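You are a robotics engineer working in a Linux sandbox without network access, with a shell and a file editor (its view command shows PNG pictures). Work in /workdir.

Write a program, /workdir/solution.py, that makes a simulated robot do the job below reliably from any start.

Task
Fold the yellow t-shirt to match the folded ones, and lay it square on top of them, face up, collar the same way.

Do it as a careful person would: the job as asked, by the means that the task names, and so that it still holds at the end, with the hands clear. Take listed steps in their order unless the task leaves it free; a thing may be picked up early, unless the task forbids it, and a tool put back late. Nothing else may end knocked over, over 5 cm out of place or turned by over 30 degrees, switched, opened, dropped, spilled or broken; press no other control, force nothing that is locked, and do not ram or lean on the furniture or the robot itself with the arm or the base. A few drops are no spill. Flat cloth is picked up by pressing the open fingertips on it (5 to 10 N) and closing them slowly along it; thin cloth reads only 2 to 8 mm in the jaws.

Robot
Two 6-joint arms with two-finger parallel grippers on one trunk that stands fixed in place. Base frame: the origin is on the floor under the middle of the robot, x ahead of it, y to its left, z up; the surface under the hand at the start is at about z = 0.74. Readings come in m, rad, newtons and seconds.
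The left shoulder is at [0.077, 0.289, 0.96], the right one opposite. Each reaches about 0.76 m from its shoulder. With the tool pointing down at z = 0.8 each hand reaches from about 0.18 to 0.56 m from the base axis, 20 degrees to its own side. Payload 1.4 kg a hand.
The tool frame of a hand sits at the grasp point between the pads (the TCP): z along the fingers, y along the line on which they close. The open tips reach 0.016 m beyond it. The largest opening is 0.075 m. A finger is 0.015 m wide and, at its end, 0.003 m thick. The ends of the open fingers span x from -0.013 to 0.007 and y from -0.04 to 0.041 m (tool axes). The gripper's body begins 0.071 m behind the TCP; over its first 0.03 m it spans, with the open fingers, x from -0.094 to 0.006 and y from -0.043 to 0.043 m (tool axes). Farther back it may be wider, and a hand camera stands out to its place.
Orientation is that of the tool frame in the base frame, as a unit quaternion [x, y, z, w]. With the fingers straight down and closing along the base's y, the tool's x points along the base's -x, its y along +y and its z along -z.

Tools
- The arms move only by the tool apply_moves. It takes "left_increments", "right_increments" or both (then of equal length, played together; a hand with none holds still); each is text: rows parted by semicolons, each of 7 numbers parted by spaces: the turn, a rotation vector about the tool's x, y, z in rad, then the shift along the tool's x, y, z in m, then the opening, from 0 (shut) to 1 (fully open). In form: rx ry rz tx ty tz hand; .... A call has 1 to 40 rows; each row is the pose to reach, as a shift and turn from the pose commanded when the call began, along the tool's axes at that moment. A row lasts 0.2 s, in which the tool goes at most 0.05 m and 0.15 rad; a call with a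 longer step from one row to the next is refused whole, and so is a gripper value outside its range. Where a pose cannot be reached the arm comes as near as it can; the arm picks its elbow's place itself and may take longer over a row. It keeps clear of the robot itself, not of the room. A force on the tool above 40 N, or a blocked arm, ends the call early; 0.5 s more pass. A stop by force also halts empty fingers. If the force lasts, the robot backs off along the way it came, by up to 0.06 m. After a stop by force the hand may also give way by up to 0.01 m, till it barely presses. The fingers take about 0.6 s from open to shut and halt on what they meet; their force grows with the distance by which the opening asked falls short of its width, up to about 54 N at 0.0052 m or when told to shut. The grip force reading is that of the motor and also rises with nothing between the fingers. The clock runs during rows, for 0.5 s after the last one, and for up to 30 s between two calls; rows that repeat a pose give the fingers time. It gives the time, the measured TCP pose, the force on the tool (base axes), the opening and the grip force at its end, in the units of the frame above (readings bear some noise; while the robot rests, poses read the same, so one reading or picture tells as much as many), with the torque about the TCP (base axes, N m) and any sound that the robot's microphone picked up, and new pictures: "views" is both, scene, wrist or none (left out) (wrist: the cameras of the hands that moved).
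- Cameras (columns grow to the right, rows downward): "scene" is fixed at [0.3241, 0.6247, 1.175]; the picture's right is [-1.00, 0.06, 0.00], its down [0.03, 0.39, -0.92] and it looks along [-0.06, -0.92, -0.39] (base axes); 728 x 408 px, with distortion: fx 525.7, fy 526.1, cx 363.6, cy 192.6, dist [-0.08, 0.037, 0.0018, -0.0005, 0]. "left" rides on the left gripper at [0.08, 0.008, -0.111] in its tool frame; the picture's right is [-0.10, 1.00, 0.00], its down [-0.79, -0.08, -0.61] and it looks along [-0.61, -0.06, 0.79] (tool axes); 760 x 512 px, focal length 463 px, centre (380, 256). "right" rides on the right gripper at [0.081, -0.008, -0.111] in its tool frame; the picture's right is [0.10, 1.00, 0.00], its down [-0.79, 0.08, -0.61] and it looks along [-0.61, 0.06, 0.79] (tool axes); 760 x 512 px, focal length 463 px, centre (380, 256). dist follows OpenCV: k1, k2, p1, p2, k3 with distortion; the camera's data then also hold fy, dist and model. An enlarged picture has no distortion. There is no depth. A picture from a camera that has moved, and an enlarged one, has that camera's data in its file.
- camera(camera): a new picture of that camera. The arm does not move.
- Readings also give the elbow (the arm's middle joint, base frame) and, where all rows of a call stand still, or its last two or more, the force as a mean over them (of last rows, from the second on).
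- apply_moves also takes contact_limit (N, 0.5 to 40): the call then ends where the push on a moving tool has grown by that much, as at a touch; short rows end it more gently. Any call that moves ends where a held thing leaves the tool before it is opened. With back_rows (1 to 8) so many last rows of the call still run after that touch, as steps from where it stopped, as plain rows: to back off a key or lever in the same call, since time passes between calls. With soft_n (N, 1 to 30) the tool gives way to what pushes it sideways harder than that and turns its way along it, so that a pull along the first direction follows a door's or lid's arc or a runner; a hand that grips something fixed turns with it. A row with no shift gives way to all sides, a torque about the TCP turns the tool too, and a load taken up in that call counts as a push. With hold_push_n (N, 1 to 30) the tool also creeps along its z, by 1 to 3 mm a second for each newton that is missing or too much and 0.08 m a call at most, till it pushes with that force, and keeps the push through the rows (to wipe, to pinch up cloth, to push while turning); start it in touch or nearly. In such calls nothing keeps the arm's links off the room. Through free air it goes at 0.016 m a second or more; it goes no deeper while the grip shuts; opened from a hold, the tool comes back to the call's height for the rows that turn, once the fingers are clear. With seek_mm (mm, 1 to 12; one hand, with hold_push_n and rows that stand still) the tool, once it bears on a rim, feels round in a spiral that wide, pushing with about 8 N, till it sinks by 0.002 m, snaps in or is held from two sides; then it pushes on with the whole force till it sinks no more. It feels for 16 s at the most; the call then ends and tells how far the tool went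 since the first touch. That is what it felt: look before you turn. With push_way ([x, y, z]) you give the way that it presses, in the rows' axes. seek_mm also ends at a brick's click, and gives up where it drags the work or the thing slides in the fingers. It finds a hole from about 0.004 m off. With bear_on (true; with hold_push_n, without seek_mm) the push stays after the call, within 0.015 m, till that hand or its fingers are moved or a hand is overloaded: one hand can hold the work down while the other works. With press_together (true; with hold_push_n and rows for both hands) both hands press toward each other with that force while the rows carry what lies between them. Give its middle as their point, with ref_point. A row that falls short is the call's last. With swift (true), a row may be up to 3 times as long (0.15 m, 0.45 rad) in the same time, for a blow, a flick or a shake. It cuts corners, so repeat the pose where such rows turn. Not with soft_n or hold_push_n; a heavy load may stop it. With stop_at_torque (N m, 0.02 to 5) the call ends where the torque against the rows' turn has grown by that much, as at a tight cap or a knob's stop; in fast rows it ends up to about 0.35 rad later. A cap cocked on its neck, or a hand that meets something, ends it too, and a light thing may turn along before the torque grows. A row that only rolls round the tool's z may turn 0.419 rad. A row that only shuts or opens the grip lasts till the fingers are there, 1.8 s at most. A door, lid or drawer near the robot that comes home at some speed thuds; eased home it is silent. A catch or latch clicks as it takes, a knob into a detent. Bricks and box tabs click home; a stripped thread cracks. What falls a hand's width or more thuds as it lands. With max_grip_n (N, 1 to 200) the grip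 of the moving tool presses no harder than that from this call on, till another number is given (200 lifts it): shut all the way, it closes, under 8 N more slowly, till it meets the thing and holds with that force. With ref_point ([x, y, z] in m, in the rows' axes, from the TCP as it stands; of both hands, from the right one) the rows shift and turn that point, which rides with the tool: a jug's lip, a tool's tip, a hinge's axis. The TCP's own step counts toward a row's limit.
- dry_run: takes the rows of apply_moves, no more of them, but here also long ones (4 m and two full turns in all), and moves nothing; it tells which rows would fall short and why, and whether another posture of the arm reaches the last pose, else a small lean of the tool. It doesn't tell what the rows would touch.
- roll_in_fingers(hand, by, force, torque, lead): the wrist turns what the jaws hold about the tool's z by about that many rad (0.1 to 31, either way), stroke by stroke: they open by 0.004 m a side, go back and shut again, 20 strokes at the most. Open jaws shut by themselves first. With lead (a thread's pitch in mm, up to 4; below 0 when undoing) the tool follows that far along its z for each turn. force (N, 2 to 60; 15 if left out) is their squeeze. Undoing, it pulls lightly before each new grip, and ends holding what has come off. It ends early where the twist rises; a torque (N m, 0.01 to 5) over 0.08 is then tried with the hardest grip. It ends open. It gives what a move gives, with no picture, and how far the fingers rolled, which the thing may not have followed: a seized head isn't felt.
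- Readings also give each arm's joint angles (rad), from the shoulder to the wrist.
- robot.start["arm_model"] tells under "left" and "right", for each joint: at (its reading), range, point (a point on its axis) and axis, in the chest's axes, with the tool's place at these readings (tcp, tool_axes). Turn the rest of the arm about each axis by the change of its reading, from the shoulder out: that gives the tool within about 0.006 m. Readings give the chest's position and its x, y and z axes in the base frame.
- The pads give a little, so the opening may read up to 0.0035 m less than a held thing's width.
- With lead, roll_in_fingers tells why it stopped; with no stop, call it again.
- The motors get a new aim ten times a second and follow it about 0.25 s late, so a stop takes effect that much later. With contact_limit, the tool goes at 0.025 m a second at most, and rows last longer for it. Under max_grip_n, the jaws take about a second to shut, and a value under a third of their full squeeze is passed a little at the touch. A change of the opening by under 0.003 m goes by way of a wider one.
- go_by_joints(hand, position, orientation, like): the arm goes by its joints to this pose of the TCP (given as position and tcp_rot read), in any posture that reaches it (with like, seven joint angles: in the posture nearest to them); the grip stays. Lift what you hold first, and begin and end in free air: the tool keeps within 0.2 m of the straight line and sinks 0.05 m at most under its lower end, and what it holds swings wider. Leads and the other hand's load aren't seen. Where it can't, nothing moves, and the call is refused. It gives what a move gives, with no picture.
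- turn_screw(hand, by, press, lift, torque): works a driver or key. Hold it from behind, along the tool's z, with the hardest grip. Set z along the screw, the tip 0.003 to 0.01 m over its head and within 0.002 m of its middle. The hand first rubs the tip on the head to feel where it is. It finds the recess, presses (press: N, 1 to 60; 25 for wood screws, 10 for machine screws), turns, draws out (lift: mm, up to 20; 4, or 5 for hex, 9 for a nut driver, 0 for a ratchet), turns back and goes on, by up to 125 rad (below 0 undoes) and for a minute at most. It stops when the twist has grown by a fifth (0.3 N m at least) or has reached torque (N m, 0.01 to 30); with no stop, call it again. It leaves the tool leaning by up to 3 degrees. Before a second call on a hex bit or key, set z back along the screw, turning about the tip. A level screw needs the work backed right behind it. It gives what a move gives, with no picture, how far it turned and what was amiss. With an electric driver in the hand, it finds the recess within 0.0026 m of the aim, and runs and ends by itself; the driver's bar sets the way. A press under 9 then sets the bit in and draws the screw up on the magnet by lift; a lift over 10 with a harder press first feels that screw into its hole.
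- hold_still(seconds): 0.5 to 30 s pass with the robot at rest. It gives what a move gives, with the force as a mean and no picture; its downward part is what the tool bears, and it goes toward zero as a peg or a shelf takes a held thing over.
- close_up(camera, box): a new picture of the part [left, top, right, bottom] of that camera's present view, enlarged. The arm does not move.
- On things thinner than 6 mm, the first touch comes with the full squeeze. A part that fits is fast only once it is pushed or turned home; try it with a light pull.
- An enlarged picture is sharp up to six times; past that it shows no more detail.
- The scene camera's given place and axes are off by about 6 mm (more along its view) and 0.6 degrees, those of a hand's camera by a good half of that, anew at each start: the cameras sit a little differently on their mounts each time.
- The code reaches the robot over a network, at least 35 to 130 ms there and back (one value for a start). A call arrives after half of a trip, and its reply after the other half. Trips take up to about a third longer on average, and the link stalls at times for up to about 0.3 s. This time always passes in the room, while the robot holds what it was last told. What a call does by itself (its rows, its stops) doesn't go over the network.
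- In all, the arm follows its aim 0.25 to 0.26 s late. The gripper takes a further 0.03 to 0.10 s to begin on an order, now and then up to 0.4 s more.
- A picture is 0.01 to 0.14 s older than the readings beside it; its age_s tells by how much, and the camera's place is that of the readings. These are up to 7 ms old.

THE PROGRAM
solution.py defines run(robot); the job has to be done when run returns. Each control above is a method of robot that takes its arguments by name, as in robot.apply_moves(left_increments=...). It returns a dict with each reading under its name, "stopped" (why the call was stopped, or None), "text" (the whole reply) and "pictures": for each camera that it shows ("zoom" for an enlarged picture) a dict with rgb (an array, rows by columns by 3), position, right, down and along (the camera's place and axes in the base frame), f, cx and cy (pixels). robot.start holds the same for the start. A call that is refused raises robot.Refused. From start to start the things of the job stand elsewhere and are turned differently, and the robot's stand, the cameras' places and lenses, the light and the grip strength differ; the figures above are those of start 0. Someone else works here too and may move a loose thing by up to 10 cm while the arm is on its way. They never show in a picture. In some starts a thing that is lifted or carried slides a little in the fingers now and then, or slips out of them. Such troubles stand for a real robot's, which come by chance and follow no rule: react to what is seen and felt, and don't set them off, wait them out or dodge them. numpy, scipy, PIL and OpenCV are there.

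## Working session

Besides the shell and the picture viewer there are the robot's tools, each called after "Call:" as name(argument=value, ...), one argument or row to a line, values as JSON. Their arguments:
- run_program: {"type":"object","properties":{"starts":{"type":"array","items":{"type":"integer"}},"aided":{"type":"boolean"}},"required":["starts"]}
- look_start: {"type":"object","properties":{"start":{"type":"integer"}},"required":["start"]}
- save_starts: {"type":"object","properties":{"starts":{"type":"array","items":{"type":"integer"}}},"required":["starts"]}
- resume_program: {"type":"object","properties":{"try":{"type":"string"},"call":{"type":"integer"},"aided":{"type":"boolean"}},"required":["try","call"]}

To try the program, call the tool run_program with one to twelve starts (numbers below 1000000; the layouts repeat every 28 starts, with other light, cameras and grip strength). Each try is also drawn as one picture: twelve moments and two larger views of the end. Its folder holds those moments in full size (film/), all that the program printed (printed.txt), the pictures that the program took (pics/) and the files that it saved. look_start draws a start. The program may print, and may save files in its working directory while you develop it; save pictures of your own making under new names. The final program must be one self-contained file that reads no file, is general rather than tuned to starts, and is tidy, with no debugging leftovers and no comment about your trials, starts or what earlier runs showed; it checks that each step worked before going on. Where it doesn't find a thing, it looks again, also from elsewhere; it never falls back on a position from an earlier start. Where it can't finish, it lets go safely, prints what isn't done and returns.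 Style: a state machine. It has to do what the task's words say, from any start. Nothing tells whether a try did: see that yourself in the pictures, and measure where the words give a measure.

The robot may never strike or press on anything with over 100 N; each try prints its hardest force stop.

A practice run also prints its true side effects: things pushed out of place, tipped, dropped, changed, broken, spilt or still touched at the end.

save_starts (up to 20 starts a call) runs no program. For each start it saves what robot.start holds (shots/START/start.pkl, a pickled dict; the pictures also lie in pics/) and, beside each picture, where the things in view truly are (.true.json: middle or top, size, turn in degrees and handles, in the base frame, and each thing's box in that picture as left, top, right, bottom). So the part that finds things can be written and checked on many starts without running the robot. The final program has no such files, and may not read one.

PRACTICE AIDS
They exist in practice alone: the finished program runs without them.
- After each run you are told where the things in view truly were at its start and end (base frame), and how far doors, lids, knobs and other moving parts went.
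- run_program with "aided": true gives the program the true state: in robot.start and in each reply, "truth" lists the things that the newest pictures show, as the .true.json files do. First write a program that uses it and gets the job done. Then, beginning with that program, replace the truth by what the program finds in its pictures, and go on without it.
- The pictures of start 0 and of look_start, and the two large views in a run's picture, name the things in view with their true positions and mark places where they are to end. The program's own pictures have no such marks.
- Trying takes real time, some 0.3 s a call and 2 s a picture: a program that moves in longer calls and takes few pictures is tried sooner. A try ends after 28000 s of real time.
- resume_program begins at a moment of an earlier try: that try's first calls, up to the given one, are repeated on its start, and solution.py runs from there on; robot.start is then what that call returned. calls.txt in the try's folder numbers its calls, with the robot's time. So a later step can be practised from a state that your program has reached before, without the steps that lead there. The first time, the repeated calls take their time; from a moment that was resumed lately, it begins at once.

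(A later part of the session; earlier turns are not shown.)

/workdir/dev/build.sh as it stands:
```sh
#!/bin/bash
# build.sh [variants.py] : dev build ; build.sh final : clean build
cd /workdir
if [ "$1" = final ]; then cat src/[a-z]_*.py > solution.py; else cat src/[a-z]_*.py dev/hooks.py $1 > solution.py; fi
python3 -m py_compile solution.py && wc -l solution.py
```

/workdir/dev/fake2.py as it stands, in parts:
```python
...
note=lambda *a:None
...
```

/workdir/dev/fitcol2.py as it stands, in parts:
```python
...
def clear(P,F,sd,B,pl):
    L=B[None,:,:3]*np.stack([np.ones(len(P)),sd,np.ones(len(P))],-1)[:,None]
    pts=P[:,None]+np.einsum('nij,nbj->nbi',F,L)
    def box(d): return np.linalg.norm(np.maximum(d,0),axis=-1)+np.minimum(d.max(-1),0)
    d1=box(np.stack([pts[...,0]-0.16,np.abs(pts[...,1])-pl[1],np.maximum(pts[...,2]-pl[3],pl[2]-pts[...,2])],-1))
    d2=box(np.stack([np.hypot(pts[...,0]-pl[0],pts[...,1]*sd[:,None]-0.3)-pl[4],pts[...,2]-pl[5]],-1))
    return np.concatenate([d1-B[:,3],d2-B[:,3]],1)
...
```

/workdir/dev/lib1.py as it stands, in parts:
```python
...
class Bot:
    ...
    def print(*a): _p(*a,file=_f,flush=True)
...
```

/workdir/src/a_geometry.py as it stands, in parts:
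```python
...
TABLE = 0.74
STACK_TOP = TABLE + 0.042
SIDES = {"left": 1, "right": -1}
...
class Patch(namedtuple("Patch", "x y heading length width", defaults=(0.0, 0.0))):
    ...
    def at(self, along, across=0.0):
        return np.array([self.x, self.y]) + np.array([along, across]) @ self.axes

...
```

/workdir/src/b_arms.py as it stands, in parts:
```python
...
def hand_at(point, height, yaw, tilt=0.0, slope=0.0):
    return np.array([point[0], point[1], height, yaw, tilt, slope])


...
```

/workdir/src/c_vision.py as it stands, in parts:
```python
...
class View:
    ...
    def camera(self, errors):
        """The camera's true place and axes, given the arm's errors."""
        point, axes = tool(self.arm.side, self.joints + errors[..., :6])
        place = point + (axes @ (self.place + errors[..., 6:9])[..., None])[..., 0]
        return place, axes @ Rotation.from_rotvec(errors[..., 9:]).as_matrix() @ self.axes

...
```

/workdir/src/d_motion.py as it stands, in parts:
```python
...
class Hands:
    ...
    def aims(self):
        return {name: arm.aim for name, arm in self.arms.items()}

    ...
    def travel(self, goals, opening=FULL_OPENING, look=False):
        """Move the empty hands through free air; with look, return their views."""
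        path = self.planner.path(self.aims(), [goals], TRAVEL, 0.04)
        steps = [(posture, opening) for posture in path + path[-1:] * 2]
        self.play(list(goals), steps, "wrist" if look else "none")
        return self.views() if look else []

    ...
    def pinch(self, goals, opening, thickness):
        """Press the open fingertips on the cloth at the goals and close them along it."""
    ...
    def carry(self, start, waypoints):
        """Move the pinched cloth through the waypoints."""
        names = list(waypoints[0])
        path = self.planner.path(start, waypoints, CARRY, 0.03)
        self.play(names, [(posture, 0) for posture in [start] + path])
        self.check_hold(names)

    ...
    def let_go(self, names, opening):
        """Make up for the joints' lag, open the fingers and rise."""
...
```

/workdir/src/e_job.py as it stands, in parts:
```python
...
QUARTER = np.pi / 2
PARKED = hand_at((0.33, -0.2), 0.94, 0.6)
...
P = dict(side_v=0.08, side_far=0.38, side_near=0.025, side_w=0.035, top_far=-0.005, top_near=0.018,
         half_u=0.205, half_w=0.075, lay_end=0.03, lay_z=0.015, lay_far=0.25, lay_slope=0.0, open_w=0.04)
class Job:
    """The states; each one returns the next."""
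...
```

View /workdir/dev/m.png

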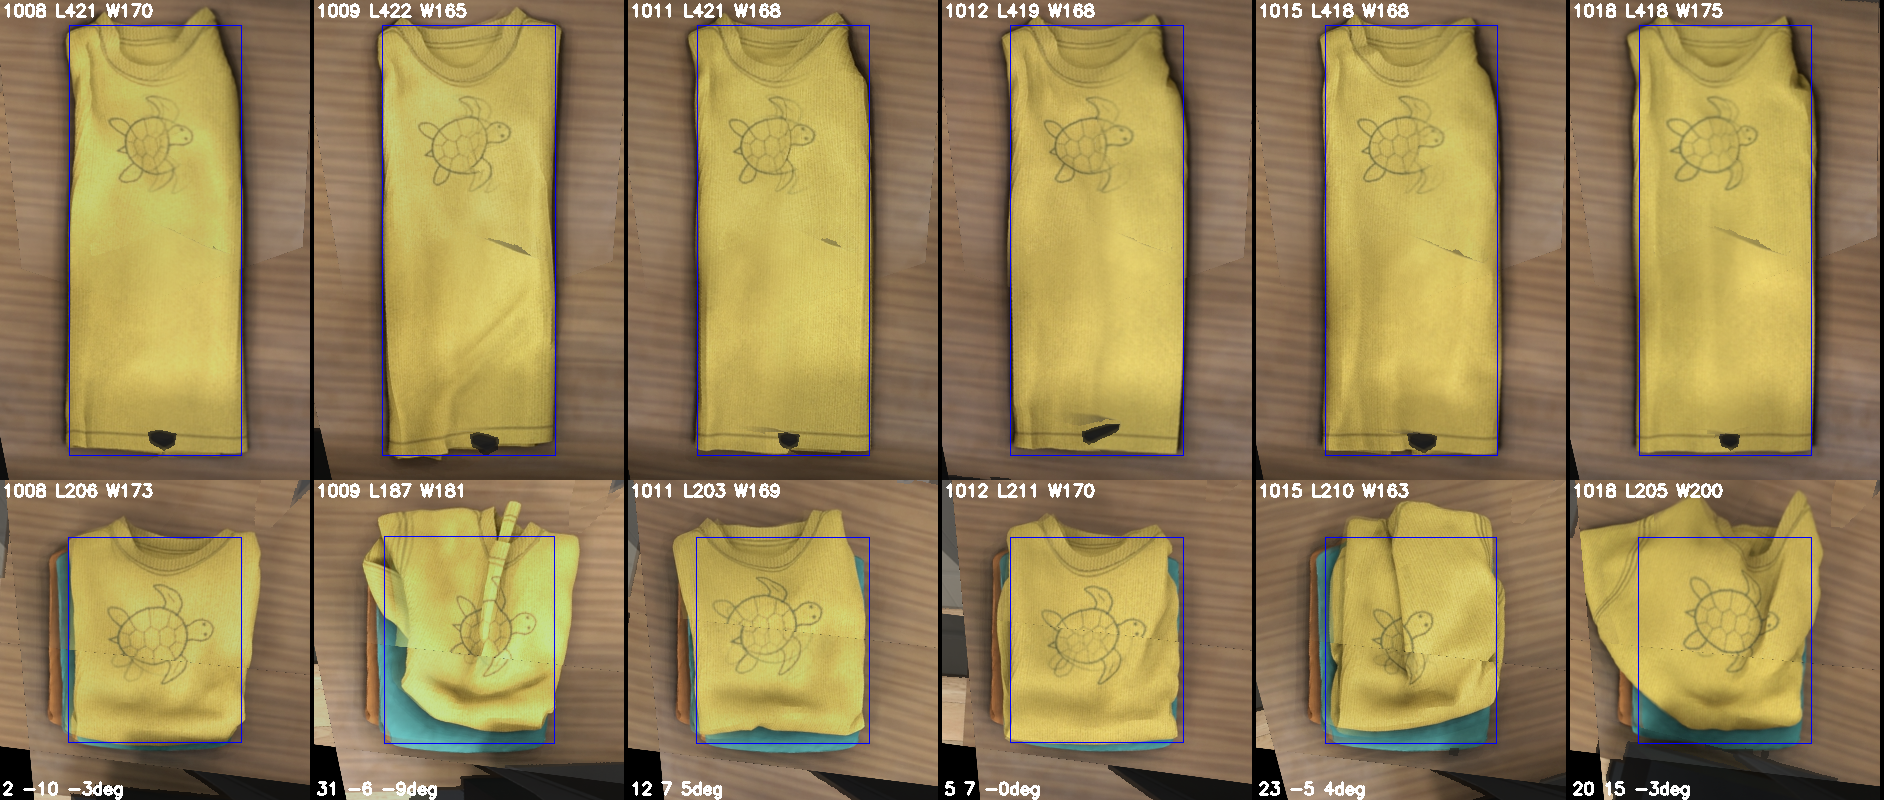

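View /workdir/runs/012_start1009/film.png

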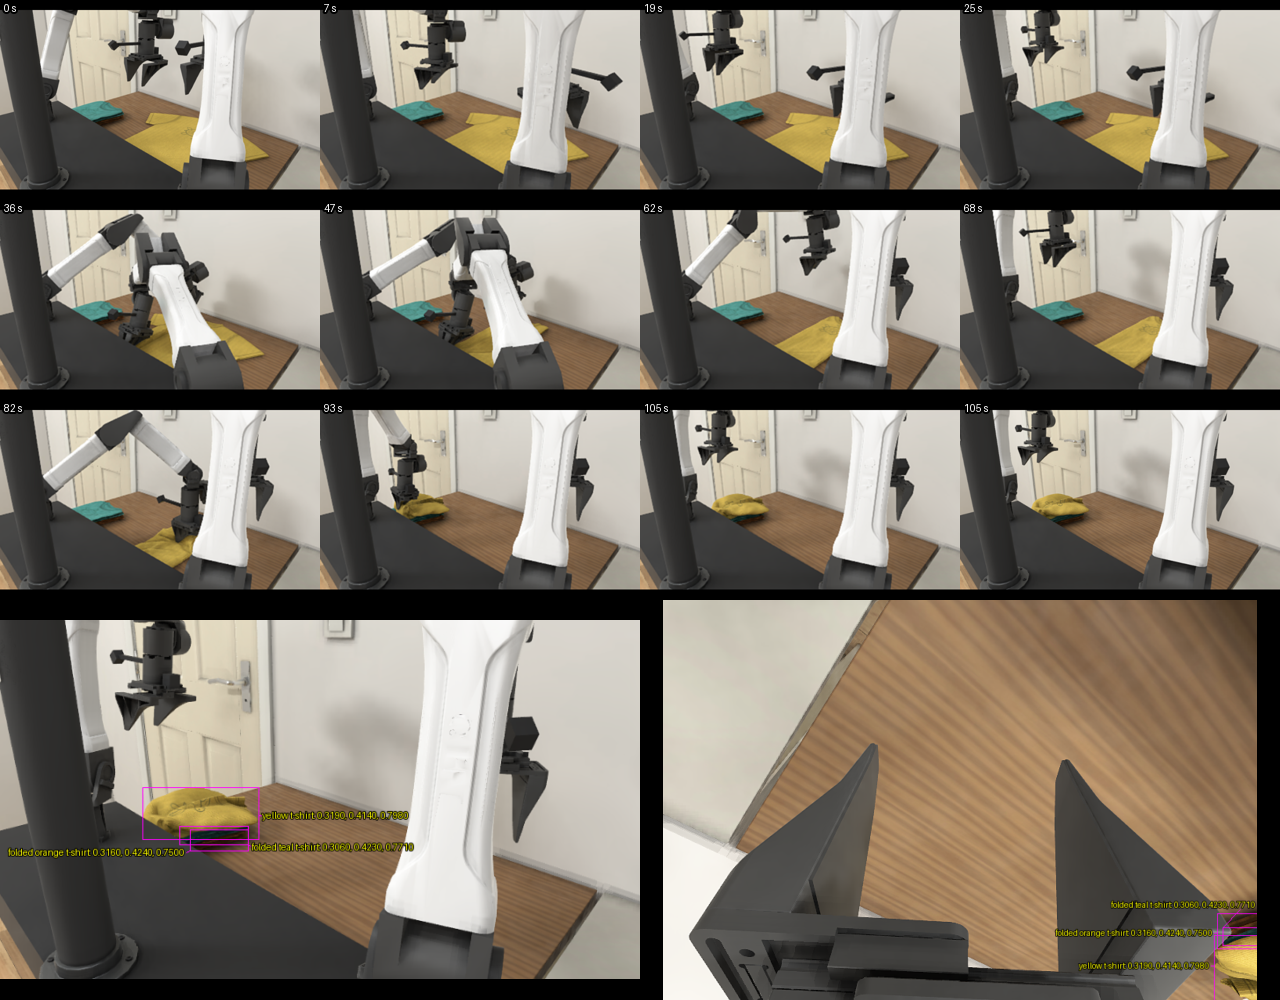

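```bash
cd /workdir; python3 dev/tv.py 011; tail -30 runs/011_start25/solution.py; cat dev/fake2.py; cat dev/feas.txt | head -40
```

```text
                if not l.startswith(('t:', 'left_', 'right_', 'chest', 'left joints', 'right joints')) and k == 'apply_moves': _out.write('   TEXT ' + l[:250] + '\n')
            if k == 'apply_moves' and _H and who[-1] != 'travel':
                for h in SIDES:
                    if h + '_increments' in kw:
                        a = _H[0].arms[h]; p = a.pose(a.joints(L))
                        _out.write('   %s tip %s ang %s F %s w %.4f gf %.0f\n' % (h[0], p[:3], np.degrees(p[3:]).round(0), np.array(L[h + '_force']).round(1), L[h + '_gripper_width'], L[h + '_grasp_force']))
            s.keep(L, k); _out.flush()
            return L
        return g
_H = []
_hinit = Hands.__init__
def _hi(s, r): _hinit(s, r); _H.append(s)
Hands.__init__ = _hi
_cal = calibrate
def calibrate(arms, views, shirt):
    r = _cal(arms, views, shirt); pickle.dump({n: a.errors for n, a in arms.items()}, open('errors.pkl', 'wb')); return r
_run = run
def run(robot):
    variant(START)
    try: _run(_Proxy(robot))
    except Exception: _out.write(traceback.format_exc()); print('EXC', traceback.format_exc()[-300:])
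    _out.flush()
def variant(s): pass
def variant(s):
    k=s//28
    P.update([dict(),dict(half_top=0.17),dict(half_v=0.05),dict(half_v=0.05,half_top=0.19,edge_in=0.018,edge_w=0.05),
      dict(half_v=0.07,half_w=0.06),dict(half_v=0.05,half_w=0.06,edge_in=0.0),dict(side_v=0.072,top_far=-0.005,top_near=0.02,half_v=0.05),
      dict(way='direct'),dict(way='direct',half_v=0.045),dict(way='direct',half_v=0.05,half_w=0.07,side_v=0.072,top_far=-0.005,top_near=0.02),
      dict(way='single',half_w=0.06),dict(way='single',half_w=0.075,side_v=0.072,top_far=-0.005,top_near=0.02)][k])
    note(P)
import sys,pickle,time,glob
exec(''.join(open(f).read() for f in sorted(glob.glob('/workdir/src/[a-z]_*.py'))))
np.set_printoptions(precision=3,suppress=True,linewidth=200)
TR=pickle.load(open('/workdir/dev/truth.pkl','rb'))
note=lambda *a:None
class R:
    def __init__(s,n): s.start=pickle.load(open(f'/workdir/shots/{n}/start.pkl','rb'))
R.camera=lambda s,**k:None
R.dry_run=lambda s,**k:{'text':''}
import traceback
REP=[]
_path=Planner.path
def path(s,start,wp,give,stride):
    worst=[0,0,0,0]; _post=Planner.posture
    def post(s,before,goals,give):
        r=_post(s,before,goals,give)
        e=[s.arms[n].pose(r[n])-goals[n] for n in goals]
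        worst[0]=max(worst[0],s.crowding(r).max()*1000); worst[1]=max(worst[1],max(np.linalg.norm(x[:3]) for x in e)*1000)
        worst[2]=max(worst[2],max(np.degrees(np.abs(x[3:]).max()) for x in e)); worst[3]=max(worst[3],max(np.degrees(np.abs(r[n]-before[n]).max()) for n in goals))
        return r
    Planner.posture=post; p=_path(s,start,wp,give,stride); Planner.posture=_post
    who='/'.join(x.name for x in traceback.extract_stack()[-4:-1:2])
    REP.append((who,len(p),*worst,give is TRAVEL)); return p
Planner.path=path
def call(s,names,rows,options):
    L=dict(s.readings); L['pictures']={}
    for n in names:
        s.arms[n].aim=rows[-1][0][n]; q=s.arms[n].aim; L[n+'_joint angles']=np.r_[q[:2],0,q[2:]]; L[n+'_gripper_width']=0.004
    s.readings=L
Hands.call=call
import os
P.update(eval(os.environ.get('P','{}')))
for n in map(int,sys.argv[1:] or range(28)):
    sh,S=Patch(*TR[n][0]),Patch(*TR[n][1]); REP.clear(); t=time.time()
    class Footprint:
        def __init__(s,views,colour,*a,**k):
            s.colour=colour; s.middle=S.at(0) if colour==TEAL else sh.at(0.24); s.whole=1; s.area=0
        def rectangle(s,h):
            if s.colour==TEAL: return S,0
            return sys._getframe(1).f_locals.get('patch',S),0
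    calibrate=lambda a,v,r: sh
    run(R(n))
    print(n,'%.0fs'%(time.time()-t),'rows',sum(r[1] for r in REP),'; '.join('%s c%.0f p%.0f a%.0f j%.0f'%(r[0],*r[2:6]) for r in REP if r[2]>4 or r[3]>(30 if r[6] else 3) or r[4]>32 or r[5]>25))
0 [0.31 0.39 5.  ] 0: p0/0 c0 a35/26
1 [ 0.3   0.42 -2.  ] 0: p0/0 c2 a40/22
2 [ 0.36  0.41 16.  ] 0: p5/0 c0 a69/13 | 3: p0/0 c0 a67/10
3 [ 0.45  0.39 11.  ] 0: p26/0 c0 a80/21 | 3: p7/0 c0 a69/20 | 6: p0/0 c0 a73/17
4 [0.45 0.33 3.  ] 0: p0/0 c0 a42/21
5 [0.33 0.35 4.  ] 0: p0/0 c0 a28/30
6 [ 0.4   0.42 -5.  ] 0: p0/0 c0 a56/17
7 [  0.34   0.4  -17.  ] 0: p0/0 c0 a34/28
8 [0.38 0.43 7.  ] 0: p12/0 c0 a74/16 | 3: p0/0 c0 a51/14
9 [ 0.33  0.4  19.  ] 0: p0/0 c0 a68/16
10 [ 0.28  0.37 14.  ] 0: p0/1 c2 a32/67
11 [  0.38   0.3  -10.  ] 0: p0/0 c0 a24/27
12 [ 0.39  0.34 13.  ] 0: p0/0 c0 a44/11
13 [ 0.45  0.35 -3.  ] 0: p0/0 c0 a45/22
14 [0.34 0.25 7.  ] 0: p0/0 c0 a18/13
15 [ 0.32  0.39 23.  ] 0: p0/0 c0 a72/22
16 [0.28 0.43 2.  ] 0: p0/4 c12 a42/25 | 3: p0/2 c6 a44/33 | 6: p0/1 c3 a65/65
17 [ 0.45  0.42 -8.  ] 0: p14/0 c0 a90/24 | 3: p0/0 c0 a52/22
18 [ 0.38  0.33 16.  ] 0: p0/0 c0 a44/8
19 [ 0.41  0.35 10.  ] 0: p0/0 c0 a50/13
20 [ 0.42  0.39 21.  ] 0: p35/0 c0 a90/19 | 3: p18/0 c0 a77/16 | 6: p3/0 c0 a90/15
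21 [ 0.34  0.39 13.  ] 0: p0/0 c0 a45/15
22 [ 0.33  0.4  16.  ] 0: p0/0 c0 a66/14
23 [0.29 0.37 2.  ] 0: p0/0 c1 a43/47
24 [0.47 0.34 1.  ] 0: p0/0 c0 a58/24
25 [ 0.38  0.33 -2.  ] 0: p0/0 c0 a31/23
26 [ 0.33  0.41 -7.  ] 0: p0/0 c0 a39/23
27 [0.46 0.32 1.  ] 0: p0/0 c0 a41/22
```

View /workdir/dev/m.png

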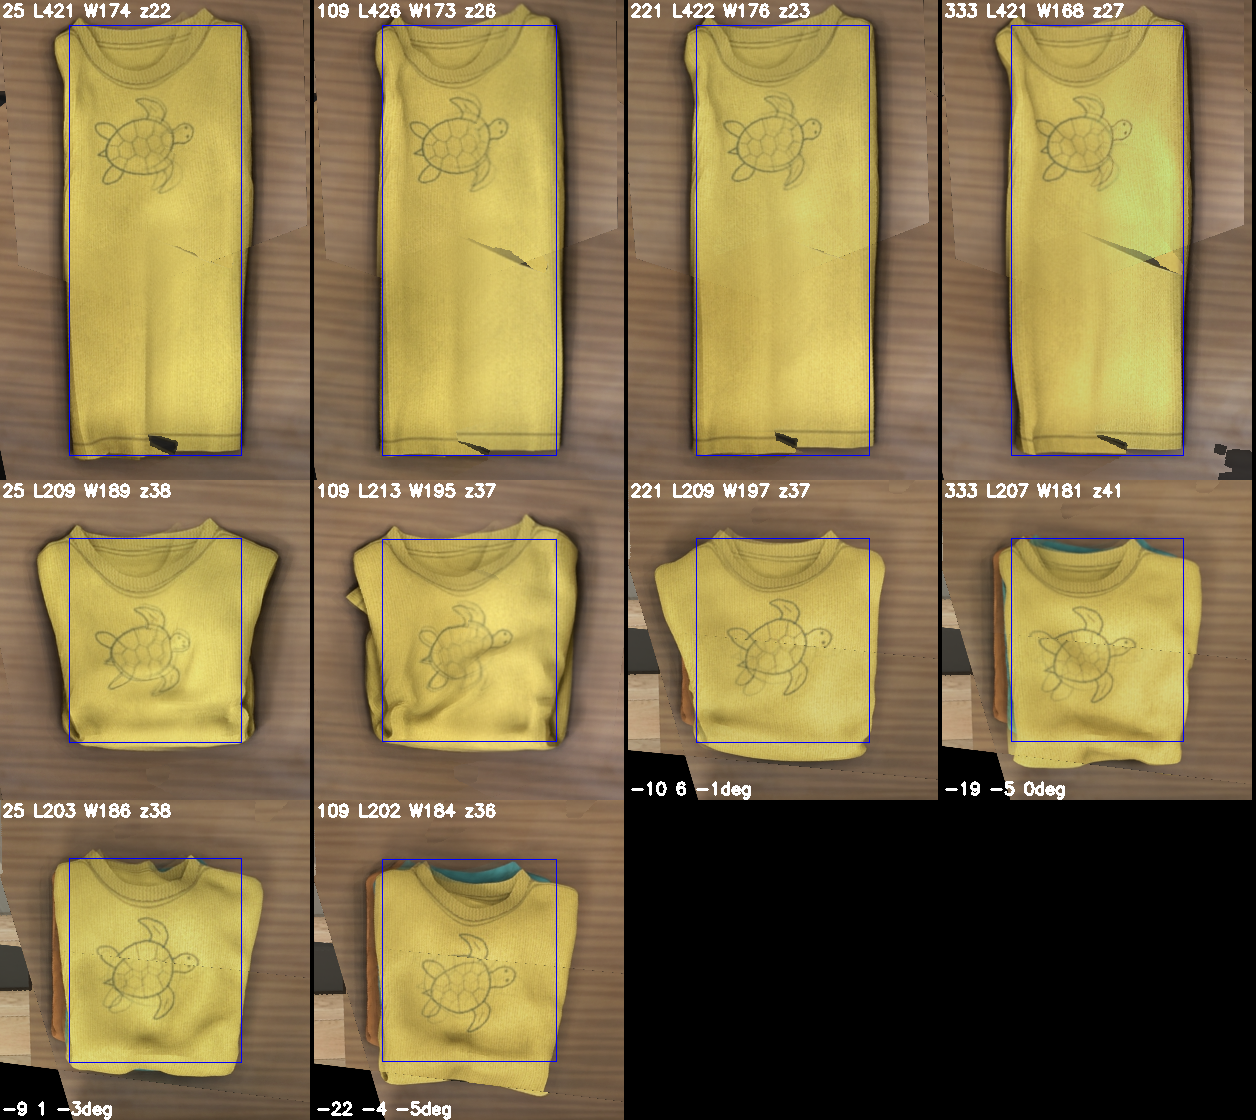

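View /workdir/dev/m2.png

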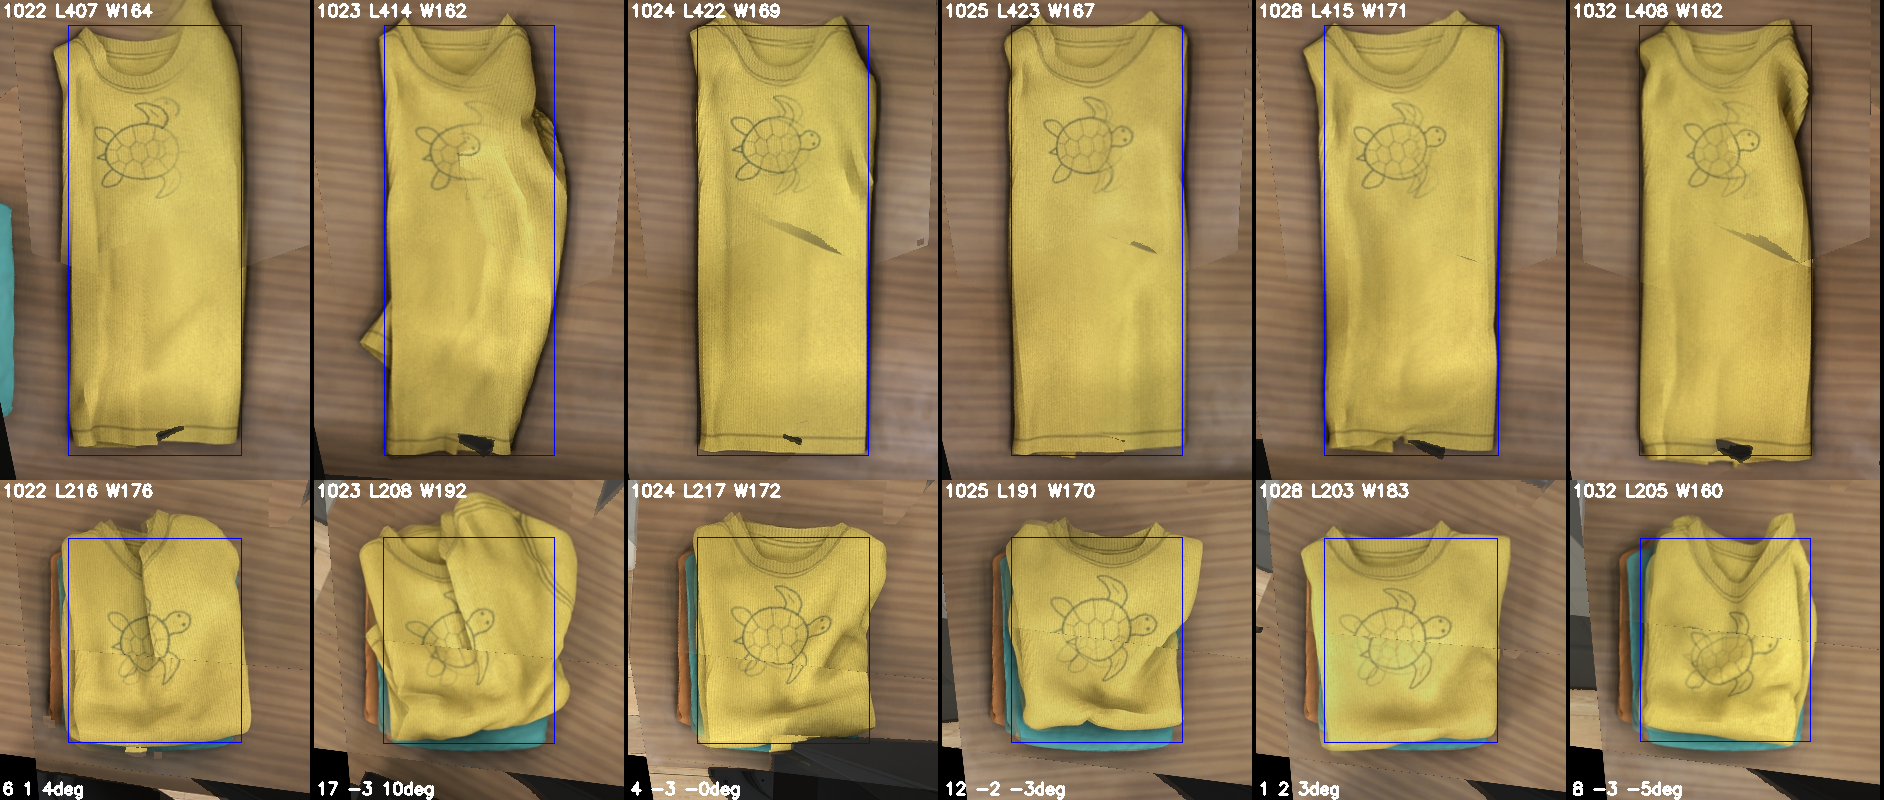

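```bash
cd /workdir; cat > dev/v14.py <<'EOF'
OBS = hand_at((0.33, -0.17), 0.93, 1.1, 0.75)
def _obs(hands, cams=("left", "right", "scene")):
    for c in cams: hands.robot.camera(camera=c)
def single(self):
    hands, strip = self.hands, self.strip
    hands.travel({"right": OBS})
    stack = self.stack
    fold = P["half_u"] - strip.length / 2
    def line(patch, along, height, slope=0.0):
        return {"left": hand_at(patch.at(along), height, patch.heading - QUARTER, 0, slope)}
    hands.travel(line(strip, fold, TABLE + 0.10), P["half_w"], look=True)
    held = hands.pinch(line(strip, fold, TABLE), P["half_w"], 0.015)
    end = -stack.length / 2 + P["lay_end"]
    s, b, top = P["slope"], P["back"], P["top"]
    hands.carry(held, [line(strip, fold - 0.3 * b, TABLE + 0.06, 0.3 * s), line(strip, fold - b, TABLE + 0.16, s)]); _obs(hands)
    hands.carry(hands.aims(), [line(strip, fold - b + P["fwd"], STACK_TOP + top, s)]); _obs(hands)
    hands.carry(hands.aims(), [line(stack, end + P["lay_far"], STACK_TOP + top, s)]); _obs(hands)
    hands.carry(hands.aims(), [line(stack, end + 0.14, STACK_TOP + 0.14, s)]); _obs(hands)
    hands.carry(hands.aims(), [line(stack, end + 0.035, STACK_TOP + 0.045, 0.5 * s), line(stack, end, STACK_TOP + P["lay_z"], 0.3 * s)])
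    hands.let_go(["left"], P["open_w"])
    return self.check
def direct(self):
    hands, strip, stack = self.hands, self.strip, self.stack
    fold = P["half_u"] - strip.length / 2
    def line(patch, along, height):
        return {name: hand_at(patch.at(along, side * P["half_v"]), height, patch.heading - side * QUARTER, P["tilt"])
                for name, side in SIDES.items()}
    hands.travel(line(strip, fold, TABLE + 0.10), P["half_w"], look=True)
    held = hands.pinch(line(strip, fold, TABLE), P["half_w"], 0.015)
    end = -stack.length / 2 + P["lay_end"]
    hands.carry(held, [line(strip, fold, TABLE + 0.12), line(strip, fold + 0.03, STACK_TOP + 0.23)]); _obs(hands)
    hands.carry(hands.aims(), [line(stack, 0.13, STACK_TOP + 0.23), line(stack, end + 0.035, STACK_TOP + 0.045), line(stack, end, STACK_TOP + 0.015)])
    hands.let_go(list(SIDES), P["open_w"])
    hands.travel({"right": PARKED, "left": hand_at(stack.at(-0.09), 0.98, stack.heading)})
    return self.check
def variant(s):
    k = s // 28 % 12
    P.update(slope=0.0, back=0.0, fwd=0.03, top=0.24, way=single, tilt=0.7)
    P.update([dict(), dict(), dict(half_w=0.045), dict(slope=0.7), dict(slope=0.7), dict(slope=0.7, half_w=0.045), dict(slope=0.7, back=0.08, fwd=0.0),
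              dict(back=0.10, fwd=0.0, top=0.27), dict(back=0.10, fwd=0.0, top=0.27, half_w=0.045),
              dict(way=direct, half_v=0.045, half_w=0.045, lay_end=0.02), dict(way=direct, half_v=0.042, half_w=0.05, lay_end=0.02, tilt=0.8),
              dict(way=direct, half_v=0.045, half_w=0.045, lay_end=0.02, side_v=0.072)][k])
    Job.lay_on_stack = P["way"]
    note(P)
EOF
cat > dev/fake3.py <<'EOF'
"""fake3.py variants.py starts... : offline feasibility with variants"""
import sys,pickle,time,glob
vf=sys.argv.pop(1)
src=open('/workdir/dev/fake2.py').read()
src=src.replace("for n in map(int,sys.argv[1:] or range(28)):","exec(open(vf).read())\nP0=dict(P)\nfor s_ in map(int,sys.argv[1:] or range(28)):\n    n=s_%28; P.clear(); P.update(P0); variant(s_)")
src=src.replace("print(n,","print(s_,n,")
exec(src)
EOF
python3 dev/fake3.py dev/v14.py $(python3 -c "print(*[25+28*k for k in range(12)])")
```

```text
25 25 13s rows 235 fold_sides/carry c0 p0 a32 j27
53 25 13s rows 235 fold_sides/carry c0 p0 a32 j27
81 25 13s rows 235 fold_sides/carry c0 p0 a32 j27
109 25 14s rows 237 fold_sides/carry c0 p0 a32 j27
137 25 14s rows 237 fold_sides/carry c0 p0 a32 j27
165 25 14s rows 237 fold_sides/carry c0 p0 a32 j27
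193 25 15s rows 238 fold_sides/carry c0 p0 a32 j27
221 25 14s rows 240 fold_sides/carry c0 p0 a32 j27
249 25 14s rows 240 fold_sides/carry c0 p0 a32 j27
277 25 18s rows 231 fold_sides/carry c0 p0 a32 j27; direct/pinch c4 p2 a34 j44; direct/carry c1 p0 a34 j11
305 25 18s rows 230 fold_sides/carry c0 p0 a32 j27; direct/pinch c4 p2 a32 j44; direct/carry c1 p0 a33 j11
333 25 18s rows 231 fold_sides/carry c0 p0 a35 j15; direct/pinch c4 p2 a34 j44; direct/carry c1 p0 a34 j11
```

```bash
cd /workdir; dev/build.sh dev/v14.py; python3 -c "print([25+28*k for k in range(12,24)])"
```

```text
739 solution.py
[361, 389, 417, 445, 473, 501, 529, 557, 585, 613, 641, 669]
```

Call:
run_program(
  starts=[361,389,417,445,473,501,529,557,585,613,641,669],
)

```text
start 361: the program ran to its end; ended at 102 s after 66 calls; force stops 0; side effects: none; picture: runs/014_start361/film.png
truly, at the start (base frame, m): yellow t-shirt middle [0.489, -0.113, 0.742]; folded teal t-shirt middle [0.387, 0.331, 0.771], turned -92.0 degrees; folded orange t-shirt middle [0.397, 0.332, 0.75], turned -95.0 degrees
truly, at the end (base frame, m): yellow t-shirt middle [0.382, 0.336, 0.798]; folded teal t-shirt middle [0.387, 0.331, 0.771], turned -92.0 degrees; folded orange t-shirt middle [0.397, 0.332, 0.75], turned -95.0 degrees
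truly, parts that move: door lever turns from 0 (shut) to 40 (open) degrees: -0 at the start, -0 to -0 on the way, -0 at the end

start 389: the program ran to its end; ended at 98 s after 66 calls; force stops 0; side effects: none; picture: runs/014_start389/film.png
truly, at the start (base frame, m): yellow t-shirt middle [0.489, -0.113, 0.742]; folded teal t-shirt middle [0.387, 0.331, 0.771], turned -92.0 degrees; folded orange t-shirt middle [0.397, 0.332, 0.75], turned -95.0 degrees
truly, at the end (base frame, m): yellow t-shirt middle [0.379, 0.327, 0.797]; folded teal t-shirt middle [0.387, 0.331, 0.771], turned -92.0 degrees; folded orange t-shirt middle [0.397, 0.332, 0.75], turned -95.0 degrees
truly, parts that move: door lever turns from 0 (shut) to 40 (open) degrees: -0 at the start, -0 to -0 on the way, -0 at the end

start 417: the program ran to its end; ended at 100 s after 66 calls; force stops 0; side effects: none; picture: runs/014_start417/film.png
truly, at the start (base frame, m): yellow t-shirt middle [0.489, -0.113, 0.742]; folded teal t-shirt middle [0.387, 0.331, 0.771], turned -92.0 degrees; folded orange t-shirt middle [0.397, 0.332, 0.75], turned -95.0 degrees
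truly, at the end (base frame, m): yellow t-shirt middle [0.389, 0.327, 0.8]; folded teal t-shirt middle [0.387, 0.331, 0.771], turned -92.0 degrees; folded orange t-shirt middle [0.397, 0.332, 0.75], turned -95.0 degrees
truly, parts that move: door lever turns from 0 (shut) to 40 (open) degrees: -0 at the start, -0 to -0 on the way, -0 at the end

start 445: the program ran to its end; ended at 95 s after 66 calls; force stops 0; side effects: none; picture: runs/014_start445/film.png
truly, at the start (base frame, m): yellow t-shirt middle [0.489, -0.113, 0.742]; folded teal t-shirt middle [0.387, 0.331, 0.771], turned -92.0 degrees; folded orange t-shirt middle [0.397, 0.332, 0.75], turned -95.0 degrees
truly, at the end (base frame, m): yellow t-shirt middle [0.397, 0.325, 0.796]; folded teal t-shirt middle [0.387, 0.331, 0.771], turned -92.0 degrees; folded orange t-shirt middle [0.397, 0.332, 0.75], turned -95.0 degrees
truly, parts that move: door lever turns from 0 (shut) to 40 (open) degrees: -0 at the start, -0 to -0 on the way, -0 at the end

start 473: the program ran to its end; ended at 37 s after 20 calls; force stops 0; side effects: turtle tee is still touched; picture: runs/014_start473/film.png
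truly, at the start (base frame, m): yellow t-shirt middle [0.489, -0.113, 0.742]; folded teal t-shirt middle [0.387, 0.331, 0.771], turned -92.0 degrees; folded orange t-shirt middle [0.397, 0.332, 0.75], turned -95.0 degrees
truly, at the end (base frame, m): yellow t-shirt middle [0.497, -0.11, 0.743]
EXC  397, in attempt
    return move(hands, *args, **options)
  File "solution.py", line 498, in pinch
    self.check_hold(names)
    ~~~~~~~~~~~~~~~^^^^^^^
  File "solution.py", line 504, in check_hold
    raise Mishap(f"the {name} hand holds no cloth")
<run_path>.Mishap: the right hand holds no cloth

start 501: the program ran to its end; ended at 97 s after 66 calls; force stops 0; side effects: none; picture: runs/014_start501/film.png
truly, at the start (base frame, m): yellow t-shirt middle [0.489, -0.113, 0.742]; folded teal t-shirt middle [0.387, 0.331, 0.771], turned -92.0 degrees; folded orange t-shirt middle [0.397, 0.332, 0.75], turned -95.0 degrees
truly, at the end (base frame, m): yellow t-shirt middle [0.435, 0.332, 0.803]; folded teal t-shirt middle [0.387, 0.331, 0.771], turned -92.0 degrees; folded orange t-shirt middle [0.397, 0.332, 0.75], turned -95.0 degrees
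truly, parts that move: door lever turns from 0 (shut) to 40 (open) degrees: -0 at the start, -0 to -0 on the way, -0 at the end

start 529: the program ran to its end; ended at 97 s after 66 calls; force stops 0; side effects: none; picture: runs/014_start529/film.png
truly, at the start (base frame, m): yellow t-shirt middle [0.489, -0.113, 0.742]; folded teal t-shirt middle [0.387, 0.331, 0.771], turned -92.0 degrees; folded orange t-shirt middle [0.397, 0.332, 0.75], turned -95.0 degrees
truly, at the end (base frame, m): yellow t-shirt middle [0.39, 0.332, 0.798]; folded teal t-shirt middle [0.387, 0.331, 0.771], turned -92.0 degrees; folded orange t-shirt middle [0.397, 0.332, 0.75], turned -95.0 degrees
truly, parts that move: door lever turns from 0 (shut) to 40 (open) degrees: -0 at the start, -0 to -0 on the way, -0 at the end

start 557: the program ran to its end; ended at 96 s after 66 calls; force stops 0; side effects: none; picture: runs/014_start557/film.png
truly, at the start (base frame, m): yellow t-shirt middle [0.489, -0.113, 0.742]; folded teal t-shirt middle [0.387, 0.331, 0.771], turned -92.0 degrees; folded orange t-shirt middle [0.397, 0.332, 0.75], turned -95.0 degrees
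truly, at the end (base frame, m): yellow t-shirt middle [0.386, 0.331, 0.8]; folded teal t-shirt middle [0.387, 0.331, 0.771], turned -92.0 degrees; folded orange t-shirt middle [0.397, 0.332, 0.75], turned -95.0 degrees
truly, parts that move: door lever turns from 0 (shut) to 40 (open) degrees: -0 at the start, -0 to -0 on the way, -0 at the end

start 585: the program ran to its end; ended at 107 s after 72 calls; force stops 0; side effects: none; picture: runs/014_start585/film.png
truly, at the start (base frame, m): yellow t-shirt middle [0.489, -0.113, 0.742]; folded teal t-shirt middle [0.387, 0.331, 0.771], turned -92.0 degrees; folded orange t-shirt middle [0.397, 0.332, 0.75], turned -95.0 degrees
truly, at the end (base frame, m): yellow t-shirt middle [0.404, 0.336, 0.8]; folded teal t-shirt middle [0.387, 0.331, 0.771], turned -92.0 degrees; folded orange t-shirt middle [0.397, 0.332, 0.75], turned -95.0 degrees
truly, parts that move: door lever turns from 0 (shut) to 40 (open) degrees: -0 at the start, -0 to -0 on the way, -0 at the end

start 613: the program ran to its end; ended at 96 s after 51 calls; force stops 0; side effects: none; picture: runs/014_start613/film.png
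truly, at the start (base frame, m): yellow t-shirt middle [0.489, -0.113, 0.742]; folded teal t-shirt middle [0.387, 0.331, 0.771], turned -92.0 degrees; folded orange t-shirt middle [0.397, 0.332, 0.75], turned -95.0 degrees
truly, at the end (base frame, m): yellow t-shirt middle [0.375, 0.324, 0.793]; folded teal t-shirt middle [0.387, 0.331, 0.771], turned -92.0 degrees; folded orange t-shirt middle [0.397, 0.332, 0.75], turned -95.0 degrees

start 641: the program ran to its end; ended at 97 s after 51 calls; force stops 0; side effects: none; picture: runs/014_start641/film.png
truly, at the start (base frame, m): yellow t-shirt middle [0.489, -0.113, 0.742]; folded teal t-shirt middle [0.387, 0.331, 0.771], turned -92.0 degrees; folded orange t-shirt middle [0.397, 0.332, 0.75], turned -95.0 degrees
truly, at the end (base frame, m): yellow t-shirt middle [0.376, 0.336, 0.794]; folded teal t-shirt middle [0.387, 0.331, 0.771], turned -92.0 degrees; folded orange t-shirt middle [0.397, 0.332, 0.75], turned -95.0 degrees

start 669: the program ran to its end; ended at 99 s after 51 calls; force stops 0; side effects: none; picture: runs/014_start669/film.png
truly, at the start (base frame, m): yellow t-shirt middle [0.489, -0.113, 0.742]; folded teal t-shirt middle [0.387, 0.331, 0.771], turned -92.0 degrees; folded orange t-shirt middle [0.397, 0.332, 0.75], turned -95.0 degrees
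truly, at the end (base frame, m): yellow t-shirt middle [0.373, 0.336, 0.797]; folded teal t-shirt middle [0.387, 0.331, 0.771], turned -92.0 degrees; folded orange t-shirt middle [0.397, 0.332, 0.75], turned -95.0 degrees
```

```bash
cd /workdir; python3 dev/tv.py 014; cat runs/014_start473/out.txt | tail -32; ls runs/014_start361/pics | tail -30
```

```text
[1 survey/travel] t=2.3 real=4 
[2 survey/travel] t=6.2 real=6 
[3 survey/travel] t=9.8 real=6 
[4 survey/travel] t=13.2 real=5 
## shirt Patch(0.259 -0.125 3.5deg L0.000 W0.000) [-0.8  0.7 -0.3  1.4 -0.5  1.  -0.7 -2.2 -1.5] [ 0.7  0.   0.1 -2.   1.4  1.9  0.7  2.5 -1.3]
[5 stack_views/travel] t=18.7 real=4 
[6 stack_views/travel] t=20.7 real=3 
[7 stack_views/travel] t=25.0 real=5 
## stack Patch(0.375 0.338 -1.1deg L0.204 W0.174) 0.0030 0.9887 0.0359
[8 fold_sides/travel] t=31.4 real=7 
[9 fold_sides/pinch] t=33.8 real=2 
   l tip [ 0.633 -0.018  0.772] ang [-6. 42. -1.] F [-6.5  5.7  2.7] w 0.0352 gf 0
   r tip [ 0.269 -0.048  0.754] ang [ 2. -6. -1.] F [ 5.5  5.  -3.4] w 0.0351 gf 0
[10 fold_sides/pinch] t=37.3 real=60 
   l tip [ 0.638 -0.027  0.745] ang [-5. 44.  0.] F [-9.4  7.9  9.6] w 0.0033 gf 52
   r tip [ 0.292 -0.042  0.741] ang [1. 2. 0.] F [-0.8 -0.8  2.7] w 0.0000 gf 38
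Traceback (most recent call last):
  File "solution.py", line 692, in run
    try: _run(_Proxy(robot))
         ~~~~^^^^^^^^^^^^^^^
  File "solution.py", line 635, in run
    state = state()
  File "solution.py", line 599, in fold_sides
    held = hands.pinch(line(start, 0), P["side_w"], 0.005)
  File "solution.py", line 397, in attempt
    return move(hands, *args, **options)
  File "solution.py", line 498, in pinch
    self.check_hold(names)
    ~~~~~~~~~~~~~~~^^^^^^^
  File "solution.py", line 504, in check_hold
    raise Mishap(f"the {name} hand holds no cloth")
<run_path>.Mishap: the right hand holds no cloth
049_left.json
049_left.png
050_right.json
050_right.png
051_scene.json
051_scene.png
054_left.json
054_left.png
055_right.json
055_right.png
056_scene.json
056_scene.png
059_left.json
059_left.png
060_right.json
060_right.png
061_scene.json
061_scene.png
064_left.json
064_left.png
065_right.json
065_right.png
066_scene.json
066_scene.png
073_left.json
073_left.png
075_left.json
075_left.png
078_left.json
078_left.png
```

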